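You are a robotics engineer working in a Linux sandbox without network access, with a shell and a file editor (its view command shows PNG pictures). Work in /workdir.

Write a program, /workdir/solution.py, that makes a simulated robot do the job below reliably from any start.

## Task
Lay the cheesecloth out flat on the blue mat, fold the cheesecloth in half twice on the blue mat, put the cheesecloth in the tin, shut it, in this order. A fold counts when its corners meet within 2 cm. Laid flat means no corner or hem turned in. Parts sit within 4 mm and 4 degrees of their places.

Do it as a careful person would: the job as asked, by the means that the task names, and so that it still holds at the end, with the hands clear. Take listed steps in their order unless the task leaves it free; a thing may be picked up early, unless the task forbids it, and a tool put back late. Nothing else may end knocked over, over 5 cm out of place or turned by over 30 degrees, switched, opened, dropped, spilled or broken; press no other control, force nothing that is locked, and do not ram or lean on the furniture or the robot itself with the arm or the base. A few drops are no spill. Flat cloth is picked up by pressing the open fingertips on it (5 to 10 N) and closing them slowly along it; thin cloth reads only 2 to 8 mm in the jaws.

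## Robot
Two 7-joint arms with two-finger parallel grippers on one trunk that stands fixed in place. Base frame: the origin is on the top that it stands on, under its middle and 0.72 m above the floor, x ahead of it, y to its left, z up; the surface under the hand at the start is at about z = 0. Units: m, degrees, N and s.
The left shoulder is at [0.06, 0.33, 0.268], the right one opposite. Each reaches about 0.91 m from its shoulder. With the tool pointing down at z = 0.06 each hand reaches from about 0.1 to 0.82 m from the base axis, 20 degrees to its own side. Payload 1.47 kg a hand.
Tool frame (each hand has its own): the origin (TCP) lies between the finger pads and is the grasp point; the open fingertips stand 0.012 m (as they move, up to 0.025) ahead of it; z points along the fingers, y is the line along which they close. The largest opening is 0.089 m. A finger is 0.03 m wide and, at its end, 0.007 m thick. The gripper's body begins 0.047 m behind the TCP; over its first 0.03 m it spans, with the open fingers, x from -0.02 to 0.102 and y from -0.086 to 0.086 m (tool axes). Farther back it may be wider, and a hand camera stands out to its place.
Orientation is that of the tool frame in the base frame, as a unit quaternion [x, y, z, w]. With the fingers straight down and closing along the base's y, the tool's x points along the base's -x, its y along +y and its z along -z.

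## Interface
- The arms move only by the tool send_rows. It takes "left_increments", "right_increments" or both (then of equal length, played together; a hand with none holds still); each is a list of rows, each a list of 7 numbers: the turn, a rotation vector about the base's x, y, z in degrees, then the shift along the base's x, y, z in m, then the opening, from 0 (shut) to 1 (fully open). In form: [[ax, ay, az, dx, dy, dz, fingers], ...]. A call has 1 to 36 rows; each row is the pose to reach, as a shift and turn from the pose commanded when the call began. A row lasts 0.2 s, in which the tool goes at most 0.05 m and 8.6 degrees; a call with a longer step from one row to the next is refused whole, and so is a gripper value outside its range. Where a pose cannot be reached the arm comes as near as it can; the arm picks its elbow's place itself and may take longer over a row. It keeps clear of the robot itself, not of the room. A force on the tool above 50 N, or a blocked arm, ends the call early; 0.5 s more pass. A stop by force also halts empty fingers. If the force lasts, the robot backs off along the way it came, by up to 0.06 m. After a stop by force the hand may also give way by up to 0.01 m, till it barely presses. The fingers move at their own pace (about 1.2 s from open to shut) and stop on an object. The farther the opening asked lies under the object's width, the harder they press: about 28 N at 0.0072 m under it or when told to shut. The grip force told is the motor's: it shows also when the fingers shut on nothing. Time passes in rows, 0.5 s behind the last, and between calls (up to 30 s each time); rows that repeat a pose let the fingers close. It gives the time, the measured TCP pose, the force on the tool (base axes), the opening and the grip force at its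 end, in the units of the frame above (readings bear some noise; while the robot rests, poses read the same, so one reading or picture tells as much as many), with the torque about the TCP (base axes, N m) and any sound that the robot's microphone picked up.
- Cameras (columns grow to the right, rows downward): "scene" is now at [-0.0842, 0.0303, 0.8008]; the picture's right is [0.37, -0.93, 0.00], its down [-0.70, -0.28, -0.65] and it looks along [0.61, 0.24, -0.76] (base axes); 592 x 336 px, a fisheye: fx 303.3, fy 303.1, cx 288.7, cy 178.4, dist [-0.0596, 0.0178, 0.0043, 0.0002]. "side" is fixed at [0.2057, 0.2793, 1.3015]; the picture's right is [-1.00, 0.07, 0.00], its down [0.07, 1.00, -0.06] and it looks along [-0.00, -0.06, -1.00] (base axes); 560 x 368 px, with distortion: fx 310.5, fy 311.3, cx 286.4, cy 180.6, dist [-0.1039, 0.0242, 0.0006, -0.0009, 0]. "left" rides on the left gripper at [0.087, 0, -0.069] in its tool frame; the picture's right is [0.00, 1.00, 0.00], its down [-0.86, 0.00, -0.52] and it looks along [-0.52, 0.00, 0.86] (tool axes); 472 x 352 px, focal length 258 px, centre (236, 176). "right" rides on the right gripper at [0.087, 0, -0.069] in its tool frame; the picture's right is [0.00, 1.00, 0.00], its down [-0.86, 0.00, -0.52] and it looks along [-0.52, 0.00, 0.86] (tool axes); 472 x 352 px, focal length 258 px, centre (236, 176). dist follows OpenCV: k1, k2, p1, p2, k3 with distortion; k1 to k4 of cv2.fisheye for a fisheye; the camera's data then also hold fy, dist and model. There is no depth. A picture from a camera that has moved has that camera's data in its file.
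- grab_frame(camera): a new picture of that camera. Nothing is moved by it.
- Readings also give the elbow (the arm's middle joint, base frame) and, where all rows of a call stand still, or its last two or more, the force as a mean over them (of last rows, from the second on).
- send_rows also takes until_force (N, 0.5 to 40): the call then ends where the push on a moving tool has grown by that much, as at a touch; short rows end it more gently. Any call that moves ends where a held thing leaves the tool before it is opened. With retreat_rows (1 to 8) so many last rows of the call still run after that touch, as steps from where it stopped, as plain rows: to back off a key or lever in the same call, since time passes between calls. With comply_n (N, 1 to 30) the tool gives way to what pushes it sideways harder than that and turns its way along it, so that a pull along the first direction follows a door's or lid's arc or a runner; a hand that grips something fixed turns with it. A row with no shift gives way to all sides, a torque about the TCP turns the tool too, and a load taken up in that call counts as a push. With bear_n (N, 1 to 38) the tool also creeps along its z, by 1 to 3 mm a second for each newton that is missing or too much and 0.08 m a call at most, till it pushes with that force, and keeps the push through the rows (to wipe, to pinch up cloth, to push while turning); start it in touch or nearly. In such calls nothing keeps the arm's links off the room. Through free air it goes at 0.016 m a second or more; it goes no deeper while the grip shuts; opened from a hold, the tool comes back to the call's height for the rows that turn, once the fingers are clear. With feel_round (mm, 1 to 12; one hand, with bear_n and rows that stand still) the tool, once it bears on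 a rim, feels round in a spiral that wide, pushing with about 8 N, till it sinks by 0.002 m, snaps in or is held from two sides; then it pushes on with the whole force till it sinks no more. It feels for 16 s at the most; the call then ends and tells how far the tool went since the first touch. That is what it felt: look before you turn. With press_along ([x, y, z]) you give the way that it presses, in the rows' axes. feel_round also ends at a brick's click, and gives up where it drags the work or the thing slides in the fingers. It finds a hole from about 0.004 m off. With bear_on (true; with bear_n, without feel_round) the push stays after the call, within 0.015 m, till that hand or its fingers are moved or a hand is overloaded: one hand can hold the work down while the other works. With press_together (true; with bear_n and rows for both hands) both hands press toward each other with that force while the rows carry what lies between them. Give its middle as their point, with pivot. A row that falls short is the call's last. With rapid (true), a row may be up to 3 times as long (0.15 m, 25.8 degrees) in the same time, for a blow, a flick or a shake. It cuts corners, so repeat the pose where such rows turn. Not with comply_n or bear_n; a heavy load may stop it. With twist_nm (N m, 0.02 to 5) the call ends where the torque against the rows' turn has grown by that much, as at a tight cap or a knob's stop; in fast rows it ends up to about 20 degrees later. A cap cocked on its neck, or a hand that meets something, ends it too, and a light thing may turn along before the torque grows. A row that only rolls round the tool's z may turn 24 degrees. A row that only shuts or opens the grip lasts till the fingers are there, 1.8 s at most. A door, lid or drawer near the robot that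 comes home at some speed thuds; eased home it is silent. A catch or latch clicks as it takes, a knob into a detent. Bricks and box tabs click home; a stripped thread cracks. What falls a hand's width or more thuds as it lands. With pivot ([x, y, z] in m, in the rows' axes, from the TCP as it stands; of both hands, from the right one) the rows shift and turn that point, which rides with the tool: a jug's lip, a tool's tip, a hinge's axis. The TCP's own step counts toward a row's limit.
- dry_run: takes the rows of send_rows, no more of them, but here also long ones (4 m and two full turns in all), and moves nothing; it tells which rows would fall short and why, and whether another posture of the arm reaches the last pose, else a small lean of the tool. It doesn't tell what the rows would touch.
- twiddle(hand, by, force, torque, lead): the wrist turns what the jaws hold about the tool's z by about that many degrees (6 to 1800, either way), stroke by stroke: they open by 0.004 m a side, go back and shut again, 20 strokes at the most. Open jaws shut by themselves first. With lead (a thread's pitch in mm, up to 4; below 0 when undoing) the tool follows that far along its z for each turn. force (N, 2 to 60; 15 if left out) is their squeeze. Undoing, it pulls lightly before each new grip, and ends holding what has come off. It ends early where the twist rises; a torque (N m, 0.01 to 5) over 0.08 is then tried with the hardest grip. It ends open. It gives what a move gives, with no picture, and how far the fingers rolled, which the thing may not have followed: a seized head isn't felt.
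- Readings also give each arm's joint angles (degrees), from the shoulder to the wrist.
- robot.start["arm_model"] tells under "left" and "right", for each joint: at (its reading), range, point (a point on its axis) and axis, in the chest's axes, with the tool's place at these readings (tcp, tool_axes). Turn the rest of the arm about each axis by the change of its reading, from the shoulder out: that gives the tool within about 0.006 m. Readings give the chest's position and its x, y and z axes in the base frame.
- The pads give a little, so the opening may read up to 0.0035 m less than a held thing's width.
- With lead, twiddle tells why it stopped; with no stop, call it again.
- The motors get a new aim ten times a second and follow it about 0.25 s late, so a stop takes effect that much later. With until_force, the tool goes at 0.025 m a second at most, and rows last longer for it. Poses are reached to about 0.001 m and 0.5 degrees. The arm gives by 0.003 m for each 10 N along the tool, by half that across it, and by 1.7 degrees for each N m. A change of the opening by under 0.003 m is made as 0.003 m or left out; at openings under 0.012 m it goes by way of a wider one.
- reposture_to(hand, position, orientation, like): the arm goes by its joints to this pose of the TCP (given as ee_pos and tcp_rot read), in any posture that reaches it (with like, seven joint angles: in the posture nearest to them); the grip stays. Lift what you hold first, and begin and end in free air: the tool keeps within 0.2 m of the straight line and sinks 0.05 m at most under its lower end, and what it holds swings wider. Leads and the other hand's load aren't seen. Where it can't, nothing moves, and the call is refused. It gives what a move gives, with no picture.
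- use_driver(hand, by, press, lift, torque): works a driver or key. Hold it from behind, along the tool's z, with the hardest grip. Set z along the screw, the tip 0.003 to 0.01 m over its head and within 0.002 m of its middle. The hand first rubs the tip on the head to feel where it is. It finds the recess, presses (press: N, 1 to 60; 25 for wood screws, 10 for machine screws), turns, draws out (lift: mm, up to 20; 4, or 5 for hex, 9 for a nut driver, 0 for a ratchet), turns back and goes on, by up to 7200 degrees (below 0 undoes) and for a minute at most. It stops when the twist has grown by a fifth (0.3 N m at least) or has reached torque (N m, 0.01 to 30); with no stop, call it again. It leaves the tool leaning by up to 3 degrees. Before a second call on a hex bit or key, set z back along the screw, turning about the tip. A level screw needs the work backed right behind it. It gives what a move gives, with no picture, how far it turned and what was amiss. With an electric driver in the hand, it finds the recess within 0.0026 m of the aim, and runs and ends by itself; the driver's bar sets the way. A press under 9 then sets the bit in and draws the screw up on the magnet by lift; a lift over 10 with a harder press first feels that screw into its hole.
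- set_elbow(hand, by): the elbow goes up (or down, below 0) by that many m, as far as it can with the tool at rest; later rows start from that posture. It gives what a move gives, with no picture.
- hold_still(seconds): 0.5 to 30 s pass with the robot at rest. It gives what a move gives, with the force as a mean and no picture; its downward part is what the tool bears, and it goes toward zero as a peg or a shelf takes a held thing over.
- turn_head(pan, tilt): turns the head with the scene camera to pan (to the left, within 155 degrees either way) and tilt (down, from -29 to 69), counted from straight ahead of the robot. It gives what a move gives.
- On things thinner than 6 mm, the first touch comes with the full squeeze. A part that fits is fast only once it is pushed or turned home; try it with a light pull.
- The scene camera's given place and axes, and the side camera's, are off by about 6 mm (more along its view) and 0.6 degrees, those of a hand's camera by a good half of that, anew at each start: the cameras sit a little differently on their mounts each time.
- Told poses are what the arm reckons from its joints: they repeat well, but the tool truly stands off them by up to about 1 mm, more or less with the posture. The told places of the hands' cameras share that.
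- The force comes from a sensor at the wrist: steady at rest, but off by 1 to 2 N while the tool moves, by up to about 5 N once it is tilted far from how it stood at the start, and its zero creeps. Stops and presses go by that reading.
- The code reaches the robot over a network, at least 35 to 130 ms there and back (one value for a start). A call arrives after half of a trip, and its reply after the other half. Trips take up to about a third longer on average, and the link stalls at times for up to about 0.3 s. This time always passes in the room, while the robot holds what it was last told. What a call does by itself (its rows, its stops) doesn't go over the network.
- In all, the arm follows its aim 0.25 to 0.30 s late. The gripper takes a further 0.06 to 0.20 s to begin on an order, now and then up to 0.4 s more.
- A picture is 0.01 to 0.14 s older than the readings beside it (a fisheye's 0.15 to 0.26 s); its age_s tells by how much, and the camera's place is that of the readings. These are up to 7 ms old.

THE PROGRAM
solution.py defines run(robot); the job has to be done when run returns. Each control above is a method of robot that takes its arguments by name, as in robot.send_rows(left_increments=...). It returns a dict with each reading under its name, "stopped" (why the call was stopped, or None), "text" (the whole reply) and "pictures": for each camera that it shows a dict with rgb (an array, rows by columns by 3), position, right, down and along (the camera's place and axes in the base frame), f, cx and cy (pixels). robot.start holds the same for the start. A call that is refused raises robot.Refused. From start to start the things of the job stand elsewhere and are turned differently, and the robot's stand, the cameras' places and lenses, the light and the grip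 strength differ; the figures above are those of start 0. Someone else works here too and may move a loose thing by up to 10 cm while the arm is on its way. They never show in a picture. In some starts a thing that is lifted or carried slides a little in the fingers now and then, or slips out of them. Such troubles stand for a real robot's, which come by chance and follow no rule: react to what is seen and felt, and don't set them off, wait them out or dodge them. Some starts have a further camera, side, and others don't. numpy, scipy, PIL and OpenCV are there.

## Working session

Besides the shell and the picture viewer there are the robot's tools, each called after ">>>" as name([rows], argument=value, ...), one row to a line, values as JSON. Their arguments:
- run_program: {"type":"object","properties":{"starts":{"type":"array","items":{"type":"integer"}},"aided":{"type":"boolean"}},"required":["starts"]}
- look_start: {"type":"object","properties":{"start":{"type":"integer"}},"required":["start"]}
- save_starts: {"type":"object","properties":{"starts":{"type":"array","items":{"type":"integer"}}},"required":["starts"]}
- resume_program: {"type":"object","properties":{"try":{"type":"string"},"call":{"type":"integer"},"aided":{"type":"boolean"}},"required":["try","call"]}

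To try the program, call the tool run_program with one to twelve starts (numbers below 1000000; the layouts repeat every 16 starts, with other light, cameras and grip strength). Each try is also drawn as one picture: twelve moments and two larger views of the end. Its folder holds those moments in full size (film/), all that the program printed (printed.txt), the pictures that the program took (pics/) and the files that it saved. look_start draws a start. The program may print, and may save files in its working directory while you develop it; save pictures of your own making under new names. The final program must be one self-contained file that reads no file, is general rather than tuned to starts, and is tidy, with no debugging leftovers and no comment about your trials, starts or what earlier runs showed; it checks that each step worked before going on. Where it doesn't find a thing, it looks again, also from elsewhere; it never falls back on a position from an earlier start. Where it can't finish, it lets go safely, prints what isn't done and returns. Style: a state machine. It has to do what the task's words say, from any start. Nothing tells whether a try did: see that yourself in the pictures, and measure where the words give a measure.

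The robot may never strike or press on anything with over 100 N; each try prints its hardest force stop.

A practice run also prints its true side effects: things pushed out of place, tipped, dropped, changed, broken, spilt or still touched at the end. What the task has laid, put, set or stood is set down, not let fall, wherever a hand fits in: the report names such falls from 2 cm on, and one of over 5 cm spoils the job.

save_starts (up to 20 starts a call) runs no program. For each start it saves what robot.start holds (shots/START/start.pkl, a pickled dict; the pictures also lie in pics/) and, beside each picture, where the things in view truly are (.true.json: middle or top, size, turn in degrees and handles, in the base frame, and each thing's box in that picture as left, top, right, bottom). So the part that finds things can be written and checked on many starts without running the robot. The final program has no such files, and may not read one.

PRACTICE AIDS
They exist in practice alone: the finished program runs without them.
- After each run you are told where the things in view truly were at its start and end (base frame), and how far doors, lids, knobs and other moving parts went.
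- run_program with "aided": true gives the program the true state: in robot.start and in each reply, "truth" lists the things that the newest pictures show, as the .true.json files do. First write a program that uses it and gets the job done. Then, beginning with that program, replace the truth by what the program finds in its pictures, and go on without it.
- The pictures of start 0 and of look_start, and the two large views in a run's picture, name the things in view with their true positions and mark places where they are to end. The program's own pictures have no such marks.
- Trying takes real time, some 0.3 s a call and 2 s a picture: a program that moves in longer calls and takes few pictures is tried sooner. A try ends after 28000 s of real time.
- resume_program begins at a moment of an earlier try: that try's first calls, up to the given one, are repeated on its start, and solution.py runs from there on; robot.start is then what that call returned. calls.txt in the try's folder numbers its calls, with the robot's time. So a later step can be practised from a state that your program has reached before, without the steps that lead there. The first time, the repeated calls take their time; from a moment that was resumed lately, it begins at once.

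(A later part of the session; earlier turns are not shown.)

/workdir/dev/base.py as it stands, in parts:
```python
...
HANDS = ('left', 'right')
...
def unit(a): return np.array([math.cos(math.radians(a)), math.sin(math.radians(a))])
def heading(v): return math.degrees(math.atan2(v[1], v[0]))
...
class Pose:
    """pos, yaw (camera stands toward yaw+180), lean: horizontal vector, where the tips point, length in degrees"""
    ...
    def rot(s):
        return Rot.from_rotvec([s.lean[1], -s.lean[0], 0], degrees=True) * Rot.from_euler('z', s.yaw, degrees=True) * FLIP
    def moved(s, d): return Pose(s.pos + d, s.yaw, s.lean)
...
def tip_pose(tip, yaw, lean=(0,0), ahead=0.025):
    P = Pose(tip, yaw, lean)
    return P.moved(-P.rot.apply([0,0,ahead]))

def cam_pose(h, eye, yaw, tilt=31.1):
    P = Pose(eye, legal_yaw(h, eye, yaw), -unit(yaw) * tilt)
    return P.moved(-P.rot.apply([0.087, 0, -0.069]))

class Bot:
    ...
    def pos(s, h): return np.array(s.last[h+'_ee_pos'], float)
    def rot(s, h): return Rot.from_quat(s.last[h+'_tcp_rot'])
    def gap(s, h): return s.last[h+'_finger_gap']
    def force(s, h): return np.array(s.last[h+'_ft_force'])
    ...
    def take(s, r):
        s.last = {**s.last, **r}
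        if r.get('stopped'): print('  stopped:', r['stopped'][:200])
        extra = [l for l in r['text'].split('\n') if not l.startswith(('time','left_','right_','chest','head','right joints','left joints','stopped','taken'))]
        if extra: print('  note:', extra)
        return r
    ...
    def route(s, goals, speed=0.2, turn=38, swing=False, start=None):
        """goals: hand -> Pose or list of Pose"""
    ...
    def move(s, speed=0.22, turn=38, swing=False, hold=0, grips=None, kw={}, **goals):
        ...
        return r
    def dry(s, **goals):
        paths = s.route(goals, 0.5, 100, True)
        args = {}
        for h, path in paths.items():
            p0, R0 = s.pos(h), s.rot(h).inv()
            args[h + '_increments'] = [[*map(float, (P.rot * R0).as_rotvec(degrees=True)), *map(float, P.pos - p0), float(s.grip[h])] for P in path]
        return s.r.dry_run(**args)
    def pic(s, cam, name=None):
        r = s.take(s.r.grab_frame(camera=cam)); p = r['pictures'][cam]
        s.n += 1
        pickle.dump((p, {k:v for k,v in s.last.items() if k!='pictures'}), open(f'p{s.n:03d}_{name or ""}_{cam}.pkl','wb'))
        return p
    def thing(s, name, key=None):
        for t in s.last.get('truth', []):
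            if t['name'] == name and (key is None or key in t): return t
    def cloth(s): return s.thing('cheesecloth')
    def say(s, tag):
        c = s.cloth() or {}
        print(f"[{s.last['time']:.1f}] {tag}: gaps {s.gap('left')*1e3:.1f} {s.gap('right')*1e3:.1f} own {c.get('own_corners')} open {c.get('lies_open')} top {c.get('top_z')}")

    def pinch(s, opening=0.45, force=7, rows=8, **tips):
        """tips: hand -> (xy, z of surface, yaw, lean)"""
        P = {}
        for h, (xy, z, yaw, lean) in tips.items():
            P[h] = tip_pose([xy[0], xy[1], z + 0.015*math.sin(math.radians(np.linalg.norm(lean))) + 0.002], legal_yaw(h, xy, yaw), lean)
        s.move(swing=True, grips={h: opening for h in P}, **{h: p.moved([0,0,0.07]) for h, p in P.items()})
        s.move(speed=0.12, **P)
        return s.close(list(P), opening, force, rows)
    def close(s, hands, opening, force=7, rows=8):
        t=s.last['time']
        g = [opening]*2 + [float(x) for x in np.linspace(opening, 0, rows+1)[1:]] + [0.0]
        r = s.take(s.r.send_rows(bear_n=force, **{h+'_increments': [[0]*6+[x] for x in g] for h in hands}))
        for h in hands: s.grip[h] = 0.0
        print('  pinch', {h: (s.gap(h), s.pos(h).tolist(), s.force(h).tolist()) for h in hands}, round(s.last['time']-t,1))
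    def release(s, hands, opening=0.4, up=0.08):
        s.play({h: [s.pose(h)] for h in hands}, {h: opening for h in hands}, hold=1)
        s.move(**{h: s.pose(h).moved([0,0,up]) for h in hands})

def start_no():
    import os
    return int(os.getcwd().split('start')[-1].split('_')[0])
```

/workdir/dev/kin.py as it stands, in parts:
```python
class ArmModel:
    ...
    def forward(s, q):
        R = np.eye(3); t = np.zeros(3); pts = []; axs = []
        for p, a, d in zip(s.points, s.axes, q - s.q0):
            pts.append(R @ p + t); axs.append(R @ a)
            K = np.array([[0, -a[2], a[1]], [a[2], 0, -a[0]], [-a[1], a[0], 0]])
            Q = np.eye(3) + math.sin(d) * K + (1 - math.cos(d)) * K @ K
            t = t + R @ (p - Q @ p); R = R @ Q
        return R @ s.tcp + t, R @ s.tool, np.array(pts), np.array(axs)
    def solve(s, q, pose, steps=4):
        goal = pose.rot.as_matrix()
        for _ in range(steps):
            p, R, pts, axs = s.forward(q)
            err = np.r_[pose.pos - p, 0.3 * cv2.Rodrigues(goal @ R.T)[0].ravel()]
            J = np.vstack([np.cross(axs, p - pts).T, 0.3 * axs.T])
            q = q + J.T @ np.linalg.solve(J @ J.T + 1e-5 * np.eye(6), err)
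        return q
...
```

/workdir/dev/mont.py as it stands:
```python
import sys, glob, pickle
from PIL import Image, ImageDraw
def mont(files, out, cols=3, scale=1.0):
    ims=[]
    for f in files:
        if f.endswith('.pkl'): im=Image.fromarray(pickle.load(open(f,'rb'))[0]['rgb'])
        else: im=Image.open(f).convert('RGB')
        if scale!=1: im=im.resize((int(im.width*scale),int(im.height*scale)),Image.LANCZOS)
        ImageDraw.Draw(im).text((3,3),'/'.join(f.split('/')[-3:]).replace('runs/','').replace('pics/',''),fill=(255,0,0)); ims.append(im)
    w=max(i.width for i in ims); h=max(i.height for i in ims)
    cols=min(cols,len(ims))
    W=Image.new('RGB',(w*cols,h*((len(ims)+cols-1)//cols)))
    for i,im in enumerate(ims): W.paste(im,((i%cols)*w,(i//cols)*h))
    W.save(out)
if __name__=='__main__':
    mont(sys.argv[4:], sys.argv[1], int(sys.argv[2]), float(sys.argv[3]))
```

>>> run_program(starts=[0,3,4,5,6,7,16,32,48,19,35,51], aided=true)

```text
start 0: the program crashed; ended at 25 s after 10 calls; force stops 0; side effects: strain cloth is still touched; picture: runs/005_start0/film.png
truly, at the start (base frame, m): cheesecloth middle [0.357, -0.159, 0.017], its own corners [[0.275, -0.187, 0.003], [0.284, -0.099, 0.001], [0.316, -0.063, 0.001], [0.497, -0.163, 0.002]], 32% lying open; blue mat top [0.325, 0.2, 0.003], turned 90.0 degrees; tin top [0.402, 0.54, 0.004], turned 90.0 degrees; tin lid middle [0.073, 0.624, 0.02], turned 43.0 degrees
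truly, at the end (base frame, m): cheesecloth middle [0.358, -0.16, 0.016], its own corners [[0.275, -0.186, 0.006], [0.279, -0.1, 0.001], [0.315, -0.067, 0.012], [0.503, -0.164, 0.003]], 32% lying open; blue mat top [0.325, 0.2, 0.003], turned 90.0 degrees; tin top [0.402, 0.54, 0.004], turned 90.0 degrees; tin lid middle [0.073, 0.624, 0.02], turned 43.0 degrees
dirs -1.6365770416167194 113.1265203887488
  pinch {'right': (0.0, [0.474, -0.1615, 0.0259], [-0.5, 0.0, 7.1])} 5.6
  MISSED right Pose([0.474, -0.2115, 0.0559],-181.8,[0.6, 0.1]) Pose([0.4724, -0.212, 0.0517],-181.8,[0.3, -0.0]) [21.5, 10.3, -5.4, 137.7, 1.6, 31.7, 16.7]
  pinch {'left': (0.0084, [0.3235, -0.0811, 0.0269], [-1.2, 0.6, 8.3])} 4.2
[24.5] pinched: gaps 8.4 0.0 own [[0.275, -0.186, 0.006], [0.279, -0.1, 0.001], [0.315, -0.067, 0.012], [0.503, -0.164, 0.003]] open 0.32 top 0.05
Traceback (most recent call last):
  File "solution.py", line 203, in run
    b.move(left=Pose([0.27,0.10,0.2],-135), right=Pose([0.30,-0.12,0.2],-225))
    ~~~~~~^^^^^^^^^^^^^^^^^^^^^^^^^^^^^^^^^^^^^^^^^^^^^^^^^^^^^^^^^^^^^^^^^^^^
  File "solution.py", line 111, in move
    if ex < -0.09: raise RuntimeError(f'elbow {h} {ex} {paths[h][-1]}')
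                   ^^^^^^^^^^^^^^^^^^^^^^^^^^^^^^^^^^^^^^^^^^^^^^^^^^^^
RuntimeError: elbow left -0.10210226000978187 Pose([0.27, 0.1, 0.2],-135.0,[0.0, 0.0])

start 3: the program crashed; ended at 43 s after 13 calls; force stops 0; side effects: strain cloth is still touched; picture: runs/005_start3/film.png
truly, at the start (base frame, m): cheesecloth middle [0.307, -0.122, 0.019], its own corners [[0.234, -0.184, 0.001], [0.236, -0.085, 0.001], [0.239, -0.028, 0.008], [0.46, -0.141, 0.002]], 37% lying open; blue mat top [0.275, 0.25, 0.003], turned 90.0 degrees; tin top [0.352, 0.59, 0.004], turned 90.0 degrees; tin lid middle [0.002, 0.628, 0.02], turned 73.0 degrees; tin middle [0.352, 0.59, 0.025], turned 90.0 degrees
truly, at the end (base frame, m): cheesecloth middle [0.3, -0.122, 0.046], its own corners [[0.232, -0.18, 0.001], [0.234, -0.086, 0.001], [0.327, 0.01, 0.005], [0.306, -0.126, 0.187]], 22% lying open; blue mat top [0.275, 0.25, 0.003], turned 90.0 degrees; tin top [0.352, 0.59, 0.004], turned 90.0 degrees; tin lid middle [0.002, 0.628, 0.02], turned 73.0 degrees
dirs -7.078921604612227 125.88213724620422
  pinch {'right': (0.0052, [0.4371, -0.1372, 0.0266], [-0.3, -0.5, 6.8])} 9.1
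  MISSED right Pose([0.4371, -0.1872, 0.0566],-187.5,[0.2, 0.1]) Pose([0.4346, -0.1878, 0.0515],-187.1,[0.1, -0.0]) [23.6, 6.1, -2.8, 143.3, 0.6, 30.5, 27.5]
  pinch {'left': (0.0, [0.2501, -0.0428, 0.0244], [-0.1, -0.4, 5.8])} 4.7
[33.7] pinched: gaps 0.0 1.7 own [[0.234, -0.184, 0.001], [0.234, -0.086, 0.001], [0.295, 0.001, 0.008], [0.443, -0.189, 0.039]] open 0.38 top 0.061
Traceback (most recent call last):
  File "solution.py", line 204, in run
    b.move(left=Pose([0.22,0.14,0.34],-135), right=Pose([0.22,-0.11,0.34],-225),hold=3)
    ~~~~~~^^^^^^^^^^^^^^^^^^^^^^^^^^^^^^^^^^^^^^^^^^^^^^^^^^^^^^^^^^^^^^^^^^^^^^^^^^^^^
  File "solution.py", line 111, in move
    if ex < -0.09: raise RuntimeError(f'elbow {h} {ex} {paths[h][-1]}')
                   ^^^^^^^^^^^^^^^^^^^^^^^^^^^^^^^^^^^^^^^^^^^^^^^^^^^^
RuntimeError: elbow left -0.12426777594964811 Pose([0.22, 0.14, 0.34],-135.0,[0.0, 0.0])

start 4: the program crashed; ended at 23 s after 10 calls; force stops 0; side effects: strain cloth is still touched; picture: runs/005_start4/film.png
truly, at the start (base frame, m): cheesecloth middle [0.307, -0.13, 0.018], its own corners [[0.217, -0.14, 0.001], [0.213, -0.053, 0.001], [0.297, -0.02, 0.001], [0.443, -0.204, 0.001]], 36% lying open; blue mat top [0.325, 0.25, 0.003], turned 90.0 degrees; tin top [0.402, 0.59, 0.004], turned 90.0 degrees; tin lid middle [-0.012, 0.582, 0.02], turned 94.0 degrees; tin middle [0.402, 0.59, 0.025], turned 90.0 degrees
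truly, at the end (base frame, m): cheesecloth middle [0.32, -0.145, 0.019], its own corners [[0.221, -0.137, 0.012], [0.215, -0.061, 0.001], [0.354, -0.021, 0.001], [0.44, -0.253, 0.041]], 36% lying open; tin top [0.402, 0.59, 0.004], turned 90.0 degrees; tin lid middle [-0.012, 0.582, 0.02], turned 94.0 degrees
dirs -28.551391872960185 95.19442890773482
  pinch {'right': (0.0017, [0.4218, -0.192, 0.0264], [-1.0, -0.7, 6.9])} 3.4
  pinch {'left': (0.0, [0.3002, -0.0384, 0.0243], [2.4, 1.0, 7.8])} 4.7
[23.1] pinched: gaps 0.0 1.7 own [[0.221, -0.137, 0.012], [0.215, -0.061, 0.001], [0.354, -0.021, 0.001], [0.44, -0.253, 0.041]] open 0.36 top 0.053
Traceback (most recent call last):
  File "solution.py", line 203, in run
    b.move(left=Pose([0.27,0.10,0.2],-135), right=Pose([0.30,-0.12,0.2],-225))
    ~~~~~~^^^^^^^^^^^^^^^^^^^^^^^^^^^^^^^^^^^^^^^^^^^^^^^^^^^^^^^^^^^^^^^^^^^^
  File "solution.py", line 111, in move
    if ex < -0.09: raise RuntimeError(f'elbow {h} {ex} {paths[h][-1]}')
                   ^^^^^^^^^^^^^^^^^^^^^^^^^^^^^^^^^^^^^^^^^^^^^^^^^^^^
RuntimeError: elbow left -0.12371960281373857 Pose([0.27, 0.1, 0.2],-135.0,[0.0, 0.0])

start 5: the program crashed; ended at 28 s after 10 calls; force stops 0; side effects: strain cloth is still touched; picture: runs/005_start5/film.png
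truly, at the start (base frame, m): cheesecloth middle [0.374, -0.121, 0.015], its own corners [[0.289, -0.142, 0.009], [0.271, -0.061, 0.001], [0.341, -0.014, 0.001], [0.516, -0.133, 0.012]], 34% lying open; blue mat top [0.325, 0.25, 0.003], turned 90.0 degrees; tin top [0.402, 0.59, 0.004], turned 90.0 degrees; tin lid middle [0.088, 0.622, 0.02], turned 164.0 degrees
truly, at the end (base frame, m): cheesecloth middle [0.375, -0.122, 0.014], its own corners [[0.291, -0.143, 0.012], [0.267, -0.066, 0.001], [0.349, -0.023, 0.0], [0.528, -0.138, 0.001]], 34% lying open; blue mat top [0.325, 0.25, 0.003], turned 90.0 degrees; tin top [0.402, 0.59, 0.004], turned 90.0 degrees; tin lid middle [0.088, 0.622, 0.02], turned 164.0 degrees
dirs -4.830419958289945 107.14034930475772
  pinch {'right': (0.0, [0.4925, -0.1302, 0.0259], [-1.0, -1.3, 7.1])} 4.6
  MISSED right Pose([0.4925, -0.1802, 0.0559],-184.9,[0.3, 0.6]) Pose([0.4903, -0.1808, 0.0517],-184.7,[-0.2, 0.5]) [19.5, 14.3, -0.5, 131.6, 1.0, 34.0, 22.9]
  pinch {'left': (0.0072, [0.3469, -0.0316, 0.0281], [-0.8, 0.2, 6.9])} 8.8
[28.2] pinched: gaps 7.2 0.0 own [[0.291, -0.143, 0.012], [0.267, -0.066, 0.001], [0.349, -0.023, 0.0], [0.528, -0.138, 0.001]] open 0.34 top 0.054
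Traceback (most recent call last):
  File "solution.py", line 203, in run
    b.move(left=Pose([0.27,0.10,0.2],-135), right=Pose([0.30,-0.12,0.2],-225))
    ~~~~~~^^^^^^^^^^^^^^^^^^^^^^^^^^^^^^^^^^^^^^^^^^^^^^^^^^^^^^^^^^^^^^^^^^^^
  File "solution.py", line 111, in move
    if ex < -0.09: raise RuntimeError(f'elbow {h} {ex} {paths[h][-1]}')
                   ^^^^^^^^^^^^^^^^^^^^^^^^^^^^^^^^^^^^^^^^^^^^^^^^^^^^
RuntimeError: elbow left -0.10543813629040866 Pose([0.27, 0.1, 0.2],-135.0,[0.0, 0.0])

start 6: the program crashed; ended at 23 s after 10 calls; force stops 0; side effects: strain cloth is still touched; picture: runs/005_start6/film.png
truly, at the start (base frame, m): cheesecloth middle [0.391, -0.155, 0.019], its own corners [[0.297, -0.158, 0.002], [0.332, -0.068, 0.001], [0.385, -0.034, 0.001], [0.516, -0.242, 0.001]], 36% lying open; blue mat top [0.325, 0.2, 0.003], turned 90.0 degrees; tin top [0.402, 0.54, 0.004], turned 90.0 degrees; tin lid middle [0.097, 0.535, 0.02], turned 104.0 degrees
truly, at the end (base frame, m): cheesecloth middle [0.405, -0.172, 0.018], its own corners [[0.299, -0.157, 0.009], [0.308, -0.075, 0.001], [0.446, -0.041, 0.002], [0.511, -0.288, 0.041]], 39% lying open; blue mat top [0.325, 0.2, 0.003], turned 90.0 degrees; tin top [0.402, 0.54, 0.004], turned 90.0 degrees; tin lid middle [0.097, 0.535, 0.02], turned 104.0 degrees
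dirs -34.83791680599924 92.83878784100538
  pinch {'right': (0.0016, [0.497, -0.2268, 0.026], [-0.7, -0.4, 7.6])} 4.6
  pinch {'left': (0.0, [0.3861, -0.0527, 0.0244], [-0.8, -0.7, 5.8])} 3.6
[23.1] pinched: gaps 0.0 1.6 own [[0.299, -0.157, 0.009], [0.308, -0.075, 0.001], [0.446, -0.041, 0.002], [0.511, -0.288, 0.041]] open 0.39 top 0.055
Traceback (most recent call last):
  File "solution.py", line 203, in run
    b.move(left=Pose([0.27,0.10,0.2],-135), right=Pose([0.30,-0.12,0.2],-225))
    ~~~~~~^^^^^^^^^^^^^^^^^^^^^^^^^^^^^^^^^^^^^^^^^^^^^^^^^^^^^^^^^^^^^^^^^^^^
  File "solution.py", line 111, in move
    if ex < -0.09: raise RuntimeError(f'elbow {h} {ex} {paths[h][-1]}')
                   ^^^^^^^^^^^^^^^^^^^^^^^^^^^^^^^^^^^^^^^^^^^^^^^^^^^^
RuntimeError: elbow left -0.09965870292986795 Pose([0.27, 0.1, 0.2],-135.0,[0.0, 0.0])

start 7: the program crashed; ended at 25 s after 11 calls; force stops 0; side effects: strain cloth is still touched; picture: runs/005_start7/film.png
truly, at the start (base frame, m): cheesecloth middle [0.321, -0.179, 0.015], its own corners [[0.231, -0.191, 0.003], [0.227, -0.106, 0.001], [0.303, -0.061, 0.001], [0.462, -0.234, 0.001]], 35% lying open; blue mat top [0.275, 0.25, 0.003], turned 90.0 degrees; tin top [0.352, 0.59, 0.004], turned 90.0 degrees; tin lid middle [0.025, 0.585, 0.02], turned 125.0 degrees; tin middle [0.352, 0.59, 0.025], turned 90.0 degrees
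truly, at the end (base frame, m): cheesecloth middle [0.262, -0.031, 0.072], its own corners [[0.235, -0.156, 0.018], [0.124, 0.025, 0.001], [0.276, 0.105, 0.161], [0.311, -0.144, 0.175]], 37% lying open; blue mat top [0.275, 0.25, 0.003], turned 90.0 degrees; tin top [0.352, 0.59, 0.004], turned 90.0 degrees; tin lid middle [0.025, 0.585, 0.02], turned 125.0 degrees
dirs -21.309310597172615 98.67317404787978
  pinch {'right': (0.002, [0.4415, -0.2236, 0.0262], [-0.4, 0.5, 6.9])} 4.6
  MISSED right Pose([0.4415, -0.2736, 0.0562],-201.1,[0.3, 0.2]) Pose([0.4389, -0.2745, 0.0527],-201.1,[0.0, 0.1]) [9.1, 3.2, -0.8, 146.8, 0.3, 30.0, 29.2]
  pinch {'left': (0.0017, [0.3082, -0.0801, 0.0258], [1.1, -0.4, 7.1])} 3.3
[22.5] pinched: gaps 1.7 2.0 own [[0.235, -0.191, 0.016], [0.222, -0.117, 0.001], [0.316, -0.066, 0.0], [0.46, -0.292, 0.029]] open 0.36 top 0.051
  MISSED left Pose([0.27, 0.1, 0.2],-135.0,[0.0, 0.0]) Pose([0.2677, 0.1012, 0.1968],-135.0,[-0.1, 0.5]) [20.2, -33.1, 25.4, 149.5, 15.0, 62.3, 79.6]
Traceback (most recent call last):
  File "solution.py", line 204, in run
    b.move(left=Pose([0.22,0.14,0.34],-135), right=Pose([0.22,-0.11,0.34],-225),hold=3)
    ~~~~~~^^^^^^^^^^^^^^^^^^^^^^^^^^^^^^^^^^^^^^^^^^^^^^^^^^^^^^^^^^^^^^^^^^^^^^^^^^^^^
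  File "solution.py", line 111, in move
    if ex < -0.09: raise RuntimeError(f'elbow {h} {ex} {paths[h][-1]}')
                   ^^^^^^^^^^^^^^^^^^^^^^^^^^^^^^^^^^^^^^^^^^^^^^^^^^^^
RuntimeError: elbow left -0.11714167041368699 Pose([0.22, 0.14, 0.34],-135.0,[0.0, 0.0])

start 16: the program ran to its end; ended at 33 s after 13 calls; force stops 0; side effects: none; picture: runs/005_start16/film.png
truly, at the start (base frame, m): cheesecloth middle [0.357, -0.159, 0.017], its own corners [[0.275, -0.187, 0.003], [0.284, -0.099, 0.001], [0.316, -0.063, 0.001], [0.497, -0.163, 0.002]], 32% lying open; blue mat top [0.325, 0.2, 0.003], turned 90.0 degrees; tin top [0.402, 0.54, 0.004], turned 90.0 degrees; tin lid middle [0.073, 0.624, 0.02], turned 43.0 degrees; tin middle [0.402, 0.54, 0.025], turned 90.0 degrees
truly, at the end (base frame, m): cheesecloth middle [0.359, -0.161, 0.016], its own corners [[0.275, -0.186, 0.005], [0.283, -0.099, 0.001], [0.317, -0.063, 0.001], [0.503, -0.171, 0.002]], 33% lying open; blue mat top [0.325, 0.2, 0.003], turned 90.0 degrees; tin top [0.402, 0.54, 0.004], turned 90.0 degrees; tin lid middle [0.073, 0.624, 0.02], turned 43.0 degrees; tin middle [0.402, 0.54, 0.025], turned 90.0 degrees
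  pinch {'right': (0.0, [0.4731, -0.1621, 0.0267], [0.2, -0.6, 6.4])} 4.7
  MISSED right Pose([0.345, -0.12, 0.45],-90.0,[0.0, 0.0]) Pose([0.3433, -0.1201, 0.4457],-89.8,[0.1, -0.4]) [36.4, -19.5, 0.3, 100.4, -0.3, 99.3, -53.4]
[19.8] hang: gaps 88.7 0.0 own [[0.275, -0.186, 0.005], [0.283, -0.099, 0.001], [0.317, -0.063, 0.001], [0.503, -0.171, 0.002]] open 0.33 top 0.05
[32.4] laid: gaps 88.7 88.4 own [[0.275, -0.186, 0.005], [0.283, -0.099, 0.001], [0.317, -0.063, 0.001], [0.503, -0.171, 0.002]] open 0.33 top 0.05
98.87874841690063

start 32: the program ran to its end; ended at 30 s after 13 calls; force stops 0; side effects: none; picture: runs/005_start32/film.png
truly, at the start (base frame, m): cheesecloth middle [0.357, -0.159, 0.017], its own corners [[0.275, -0.187, 0.003], [0.284, -0.099, 0.001], [0.316, -0.063, 0.001], [0.497, -0.163, 0.002]], 32% lying open; blue mat top [0.325, 0.2, 0.003], turned 90.0 degrees; tin top [0.402, 0.54, 0.004], turned 90.0 degrees; tin lid middle [0.073, 0.624, 0.02], turned 43.0 degrees
truly, at the end (base frame, m): cheesecloth middle [0.359, -0.161, 0.016], its own corners [[0.276, -0.186, 0.006], [0.283, -0.099, 0.001], [0.317, -0.063, 0.001], [0.505, -0.17, 0.002]], 33% lying open; blue mat top [0.325, 0.2, 0.003], turned 90.0 degrees; tin top [0.402, 0.54, 0.004], turned 90.0 degrees; tin lid middle [0.073, 0.624, 0.02], turned 43.0 degrees; tin middle [0.402, 0.54, 0.025], turned 90.0 degrees
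  pinch {'right': (0.0, [0.4736, -0.1617, 0.0254], [-0.6, -0.1, 6.8])} 4.4
  MISSED right Pose([0.345, -0.12, 0.45],-180.0,[0.0, 0.0]) Pose([0.343, -0.1209, 0.4457],-180.0,[-0.5, 0.1]) [24.5, -19.8, 8.6, 100.3, 3.3, 99.6, 33.1]
[18.0] hang: gaps 88.7 0.0 own [[0.276, -0.186, 0.006], [0.283, -0.099, 0.001], [0.317, -0.063, 0.001], [0.505, -0.17, 0.002]] open 0.33 top 0.05
[30.1] laid: gaps 88.7 88.7 own [[0.276, -0.186, 0.006], [0.283, -0.099, 0.001], [0.317, -0.063, 0.001], [0.505, -0.17, 0.002]] open 0.33 top 0.05
97.95689797401428

start 48: the program ran to its end; ended at 33 s after 14 calls; force stops 0; side effects: none; picture: runs/005_start48/film.png
truly, at the start (base frame, m): cheesecloth middle [0.357, -0.159, 0.017], its own corners [[0.275, -0.187, 0.003], [0.284, -0.099, 0.001], [0.316, -0.063, 0.001], [0.497, -0.163, 0.002]], 32% lying open; blue mat top [0.325, 0.2, 0.003], turned 90.0 degrees; tin top [0.402, 0.54, 0.004], turned 90.0 degrees; tin lid middle [0.073, 0.624, 0.02], turned 43.0 degrees
truly, at the end (base frame, m): cheesecloth middle [0.359, -0.16, 0.016], its own corners [[0.276, -0.186, 0.006], [0.282, -0.099, 0.001], [0.316, -0.063, 0.001], [0.504, -0.164, 0.002]], 33% lying open; blue mat top [0.325, 0.2, 0.003], turned 90.0 degrees; tin top [0.402, 0.54, 0.004], turned 90.0 degrees; tin lid middle [0.073, 0.624, 0.02], turned 43.0 degrees; tin middle [0.402, 0.54, 0.025], turned 90.0 degrees
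  pinch {'right': (0.0, [0.4729, -0.1619, 0.0261], [-0.3, -0.3, 6.5])} 4.4
  MISSED right Pose([0.345, -0.12, 0.45],-270.0,[0.0, 0.0]) Pose([0.3431, -0.1204, 0.4463],-269.5,[-0.2, 0.2]) [14.3, -20.7, 16.0, 100.3, 5.9, 99.7, 119.9]
[19.2] hang: gaps 88.8 0.0 own [[0.276, -0.186, 0.006], [0.282, -0.099, 0.001], [0.316, -0.063, 0.001], [0.504, -0.164, 0.002]] open 0.33 top 0.05
[33.2] laid: gaps 88.8 88.8 own [[0.276, -0.186, 0.006], [0.282, -0.099, 0.001], [0.316, -0.063, 0.001], [0.504, -0.164, 0.002]] open 0.33 top 0.05
64.4639801979065

start 19: the program ran to its end; ended at 38 s after 13 calls; force stops 0; side effects: none; picture: runs/005_start19/film.png
truly, at the start (base frame, m): cheesecloth middle [0.307, -0.122, 0.019], its own corners [[0.234, -0.184, 0.001], [0.236, -0.085, 0.001], [0.239, -0.028, 0.008], [0.46, -0.141, 0.002]], 37% lying open; blue mat top [0.275, 0.25, 0.003], turned 90.0 degrees; tin top [0.352, 0.59, 0.004], turned 90.0 degrees; tin lid middle [0.002, 0.628, 0.02], turned 73.0 degrees; tin middle [0.352, 0.59, 0.025], turned 90.0 degrees
truly, at the end (base frame, m): cheesecloth middle [0.321, 0.143, 0.009], its own corners [[0.21, 0.055, 0.004], [0.318, -0.015, 0.001], [0.259, 0.08, 0.011], [0.302, 0.33, 0.017]], 47% lying open; blue mat top [0.275, 0.25, 0.003], turned 90.0 degrees; tin top [0.352, 0.59, 0.004], turned 90.0 degrees; tin lid middle [0.002, 0.628, 0.02], turned 73.0 degrees; tin middle [0.352, 0.59, 0.025], turned 90.0 degrees
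  pinch {'right': (0.0059, [0.4369, -0.1365, 0.0269], [-0.3, -0.5, 7.0])} 13.6
  MISSED right Pose([0.295, -0.12, 0.45],-90.0,[0.0, 0.0]) Pose([0.2932, -0.1214, 0.4461],-90.0,[0.2, -0.1]) [47.1, -26.9, -3.3, 106.1, -1.7, 100.7, -46.2]
[28.1] hang: gaps 88.9 1.5 own [[0.251, -0.086, 0.149], [0.329, -0.097, 0.024], [0.265, -0.134, 0.158], [0.293, -0.113, 0.432]] open 0.15 top 0.432
[38.0] laid: gaps 88.9 88.9 own [[0.21, 0.055, 0.004], [0.318, -0.015, 0.001], [0.259, 0.08, 0.011], [0.302, 0.33, 0.017]] open 0.47 top 0.034
165.20675230026245

start 35: the program ran to its end; ended at 34 s after 13 calls; force stops 0; side effects: none; picture: runs/005_start35/film.png
truly, at the start (base frame, m): cheesecloth middle [0.307, -0.122, 0.019], its own corners [[0.234, -0.184, 0.001], [0.236, -0.085, 0.001], [0.239, -0.028, 0.008], [0.46, -0.141, 0.002]], 37% lying open; blue mat top [0.275, 0.25, 0.003], turned 90.0 degrees; tin top [0.352, 0.59, 0.004], turned 90.0 degrees; tin lid middle [0.002, 0.628, 0.02], turned 73.0 degrees; tin middle [0.352, 0.59, 0.025], turned 90.0 degrees
truly, at the end (base frame, m): cheesecloth middle [0.314, 0.124, 0.015], its own corners [[0.19, 0.179, 0.004], [0.336, -0.06, 0.001], [0.273, 0.14, 0.004], [0.302, 0.314, 0.006]], 52% lying open; blue mat top [0.275, 0.25, 0.003], turned 90.0 degrees; tin top [0.352, 0.59, 0.004], turned 90.0 degrees; tin lid middle [0.002, 0.628, 0.02], turned 73.0 degrees; tin middle [0.352, 0.59, 0.025], turned 90.0 degrees
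  pinch {'right': (0.0033, [0.4367, -0.1376, 0.0264], [-1.3, 1.1, 7.7])} 8.6
  MISSED right Pose([0.295, -0.12, 0.45],-180.0,[0.0, 0.0]) Pose([0.293, -0.1213, 0.4463],-180.0,[-0.3, 0.0]) [26.6, -27.1, 9.8, 105.7, 4.8, 101.3, 36.2]
[22.3] hang: gaps 88.9 1.1 own [[0.233, -0.157, 0.152], [0.305, -0.131, 0.019], [0.312, -0.073, 0.149], [0.303, -0.121, 0.431]] open 0.13 top 0.431
[33.6] laid: gaps 88.9 88.9 own [[0.19, 0.179, 0.004], [0.336, -0.06, 0.001], [0.273, 0.14, 0.004], [0.302, 0.314, 0.006]] open 0.52 top 0.05
151.9117133617401

start 51: the program ran to its end; ended at 36 s after 14 calls; force stops 0; side effects: none; picture: runs/005_start51/film.png
truly, at the start (base frame, m): cheesecloth middle [0.307, -0.122, 0.019], its own corners [[0.234, -0.184, 0.001], [0.236, -0.085, 0.001], [0.239, -0.028, 0.008], [0.46, -0.141, 0.002]], 37% lying open; blue mat top [0.275, 0.25, 0.003], turned 90.0 degrees; tin top [0.352, 0.59, 0.004], turned 90.0 degrees; tin lid middle [0.002, 0.628, 0.02], turned 73.0 degrees; tin middle [0.352, 0.59, 0.025], turned 90.0 degrees
truly, at the end (base frame, m): cheesecloth middle [0.311, 0.113, 0.012], its own corners [[0.277, 0.099, 0.011], [0.336, -0.049, 0.001], [0.33, 0.036, 0.006], [0.285, 0.3, 0.022]], 45% lying open; blue mat top [0.275, 0.25, 0.003], turned 90.0 degrees; tin top [0.352, 0.59, 0.004], turned 90.0 degrees; tin lid middle [0.002, 0.628, 0.02], turned 73.0 degrees; tin middle [0.352, 0.59, 0.025], turned 90.0 degrees
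  pinch {'right': (0.0016, [0.4374, -0.1372, 0.0266], [0.2, -0.1, 5.6])} 7.3
[21.9] hang: gaps 88.8 1.6 own [[0.225, -0.077, 0.157], [0.267, -0.132, 0.021], [0.329, -0.136, 0.148], [0.293, -0.13, 0.432]] open 0.13 top 0.432
[35.7] laid: gaps 88.8 88.4 own [[0.277, 0.099, 0.011], [0.336, -0.049, 0.001], [0.33, 0.036, 0.006], [0.285, 0.3, 0.022]] open 0.45 top 0.034
191.0380392074585
```

```bash
cd /workdir; cat runs/005_start0/kin.log;  python3 dev/mont.py pics/a.png 4 1 runs/005_start*/p*laid*.pkl; python3 dev/mont.py pics/b.png 3 1 runs/005_start*/p*hang*.pkl
```

```text
left Pose([0.36, 0.25, 0.25],-180.0,[0.0, 0.0]) [-18.0, -37.0, 27.0, 142.0, 17.0, 72.0, -1.0] [-17.7, -36.9, 26.7, 142.3, 16.6, 72.4, -1.2] [-0.065, 0.265, 0.53] [-0.0649, 0.2659, 0.5309]
right Pose([0.38, -0.15, 0.25],-180.0,[0.0, 0.0]) [31.0, -21.0, -1.0, 134.0, -0.0, 67.0, 30.0] [30.3, -20.9, -0.9, 134.0, -0.3, 66.7, 29.4] [0.014, -0.359, 0.561] [0.013, -0.359, 0.5609]
right Pose([0.472, -0.1623, 0.097],-181.6,[0.0, 0.0]) [27.0, 7.0, -5.0, 133.0, 1.0, 41.0, 23.0] [26.2, 7.0, -4.1, 132.1, 0.8, 41.2, 23.4] [0.139, -0.295, 0.553] [0.1411, -0.294, 0.552]
right Pose([0.472, -0.1623, 0.027],-181.6,[0.0, 0.0]) [26.0, 16.0, -4.0, 134.0, 2.0, 29.0, 22.0] [25.7, 16.4, -3.4, 134.3, 1.8, 29.3, 22.6] [0.181, -0.275, 0.534] [0.1811, -0.2751, 0.534]
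right Pose([0.474, -0.2115, 0.0559],-181.8,[0.6, 0.1]) [22.0, 10.0, -6.0, 137.0, 2.0, 32.0, 17.0] [21.5, 10.3, -5.4, 137.7, 1.6, 31.7, 16.7] [0.156, -0.297, 0.548] [0.158, -0.297, 0.5469]
left Pose([0.3231, -0.0796, 0.097],-66.9,[0.0, 0.0]) [-57.0, -37.0, 109.0, 120.0, 44.0, 55.0, 140.0] [-56.4, -39.0, 106.7, 120.0, 45.9, 57.1, 138.8] [-0.0, 0.144, 0.493] [-0.0071, 0.1391, 0.4861]
left Pose([0.3231, -0.0796, 0.027],-66.9,[0.0, 0.0]) [-63.0, -45.0, 118.0, 121.0, 54.0, 50.0, 134.0] [-63.1, -45.3, 117.1, 120.6, 55.1, 50.4, 133.4] [0.002, 0.11, 0.459] [0.0001, 0.108, 0.4569]
```

View /workdir/pics/a.png

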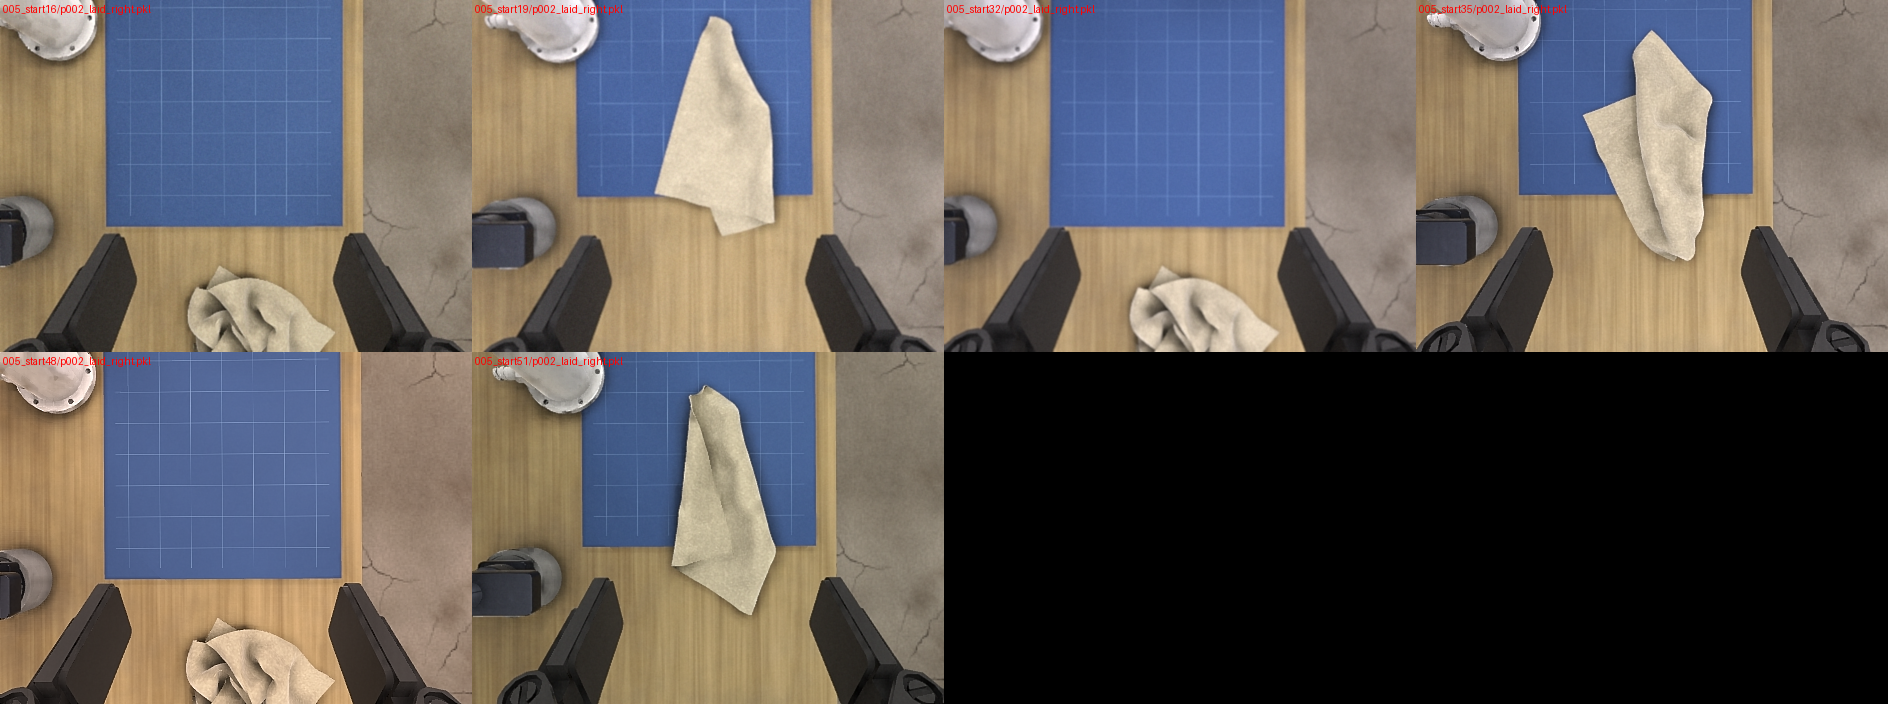

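```bash
cd /workdir; python3 - <<'E'
s=open('/workdir/dev/kin.py').read()
s+='''    def upright(s, q, pose):
        """Slide along the arm's free motion till the third joint is near zero."""
        for _ in range(60):
            p, R, pts, axs = s.forward(q)
            J = np.vstack([np.cross(axs, p - pts).T, 0.3 * axs.T])
            n = np.linalg.svd(J)[2][-1]
            if abs(q[2]) < 0.02 or abs(n[2]) < 0.05: break
            q = s.solve(q - n * np.clip(q[2] / n[2], -0.15, 0.15), pose, 2)
        return q
    def canonical(s, joints, path):
        q = np.radians(joints)
        for pose in path: q = s.upright(s.solve(q, pose), pose)
        return np.degrees(s.solve(q, path[-1]))
'''
open('/workdir/dev/kin.py','w').write(s)
s=open('/workdir/dev/base.py').read()
s=s.replace("if ex < -0.09:","if ex < s.matx-0.39:")
s=s.replace("        s.n = 0\n","        s.n = 0\n        s.matx = (s.thing('blue mat') or {'top':[0.325]})['top'][0]\n")
s=s.replace("    def dry(s,","""    def goto(s, h, P):
        like = s.model[h].canonical(s.last[h+'_joint angles'], s.route({h: P}, swing=True)[h])
        t = s.last['time']
        s.take(s.r.reposture_to(hand=h, position=P.pos.tolist(), orientation=P.rot.as_quat().tolist(), like=like.tolist()))
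        with open('kin.log','a') as F: print('goto', h, P, like.round(0).tolist(), s.last[h+'_joint angles'], s.last[h+'_elbow'], round(s.last['time']-t,1), file=F)
    def dry(s,""")
s=s.replace("""        s.move(swing=True, grips={h: opening for h in P}, **{h: p.moved([0,0,0.07]) for h, p in P.items()})
        s.move(speed=0.12, **P)
""","""        for h, p in P.items():
            if np.linalg.norm(p.pos - s.pos(h)) > 0.12 or abs(p.yaw - s.pose(h).yaw) > 30: s.goto(h, p.moved([0,0,0.10]))
        s.move(speed=0.12, grips={h: opening for h in P}, **{h: [p.moved([0,0,0.04]), p] for h, p in P.items()})
""")
s=s.replace("round(s.last['time']-t,1))\n    def release","round(s.last['time']-t,1))\n        return all(s.gap(h) > 0.0006 for h in hands)\n    def release")
open('/workdir/dev/base.py','w').write(s)
E
cat > dev/e5.py <<'E'
def run(robot):
    t0=time.time()
    b = Bot(robot); n = start_no()
    c=b.cloth(); cen = np.array(c['centre'])[:2]; mat=np.array(b.thing('blue mat')['top']); oc=np.array(c['own_corners'])[:,:2]
    far = mat[0]+0.19
    A=oc[3]; dA=heading(A-cen); B=oc[2]; dB=heading(B-cen)
    b.goto('left',Pose([0.36,0.25,0.25],-180))
    for depth in (0.025,0.03,0.035):
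        if b.pinch(opening=0.28,right=(A-depth*unit(dA),0,dA+180,(0,0))): break
        b.release(['right'],0.28,0.03); b.pic('right','miss'); A=np.array(b.cloth()['own_corners'])[3,:2]
    b.pic('right','pinch'); B=np.array(b.cloth()['own_corners'])[2,:2]
    for depth in (0.018,0.025,0.03):
        if b.pinch(opening=0.28,left=(B-depth*unit(dB),0,dB+180,(0,0))): break
        b.release(['left'],0.28,0.03); b.pic('left','miss'); B=np.array(b.cloth()['own_corners'])[2,:2]
    b.pic('left','pinch'); b.say('pinched')
    b.take(robot.turn_head(pan=15,tilt=55))
    b.move(left=b.pose('left').moved([0,0,0.08]), right=b.pose('right').moved([0,0,0.08]))
    b.move(left=Pose([far-0.12,0.10,0.25],-135), right=Pose([far-0.08,-0.1,0.25],-225))
    b.move(left=Pose([far-0.05,0.26,0.34],-135), right=Pose([far-0.05,0.02,0.34],-225),hold=3)
    b.pic('scene','hang'); b.say('hang'); print(b.force('left'),b.force('right'))
    b.move(speed=0.02,kw=dict(until_force=2),left=b.pose('left').moved([0,0.025,0]),right=b.pose('right').moved([0,-0.025,0]))
    print('stretch',b.pos('left'),b.pos('right'),b.force('left'),b.force('right'))
    b.pic('scene','hang'); b.say('hang')
    w=(b.pos('left')[1]-b.pos('right')[1])/2-0.003
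    y=mat[1]-0.2+0.16
    def both(x,z,lean=0): return dict(left=tip_pose([x,y+w,z],-150,(-lean,0)), right=tip_pose([x,y-w,z],-210,(-lean,0)))
    def through(*ps,**k): b.move(**{h:[p[h] for p in ps] for h in HANDS},**k)
    through(both(far+0.06,0.31),both(far+0.06,0.24),hold=2)
    through(both(far-0.05,0.13,10),both(far-0.2,0.04,20),both(far-0.28,0.013,25),speed=0.12)
    b.release(HANDS)
    b.move(swing=True,left=Pose([0.4,0.45,0.2],-180),right=cam_pose('right',[far-0.17,0.1,0.42],-90),grips={'left':1,'right':1})
    b.pic('right','laid'); b.say('laid')
    print(time.time()-t0)
E
cat dev/base.py dev/kin.py dev/e5.py > solution.py
```

```text
(no output)
```

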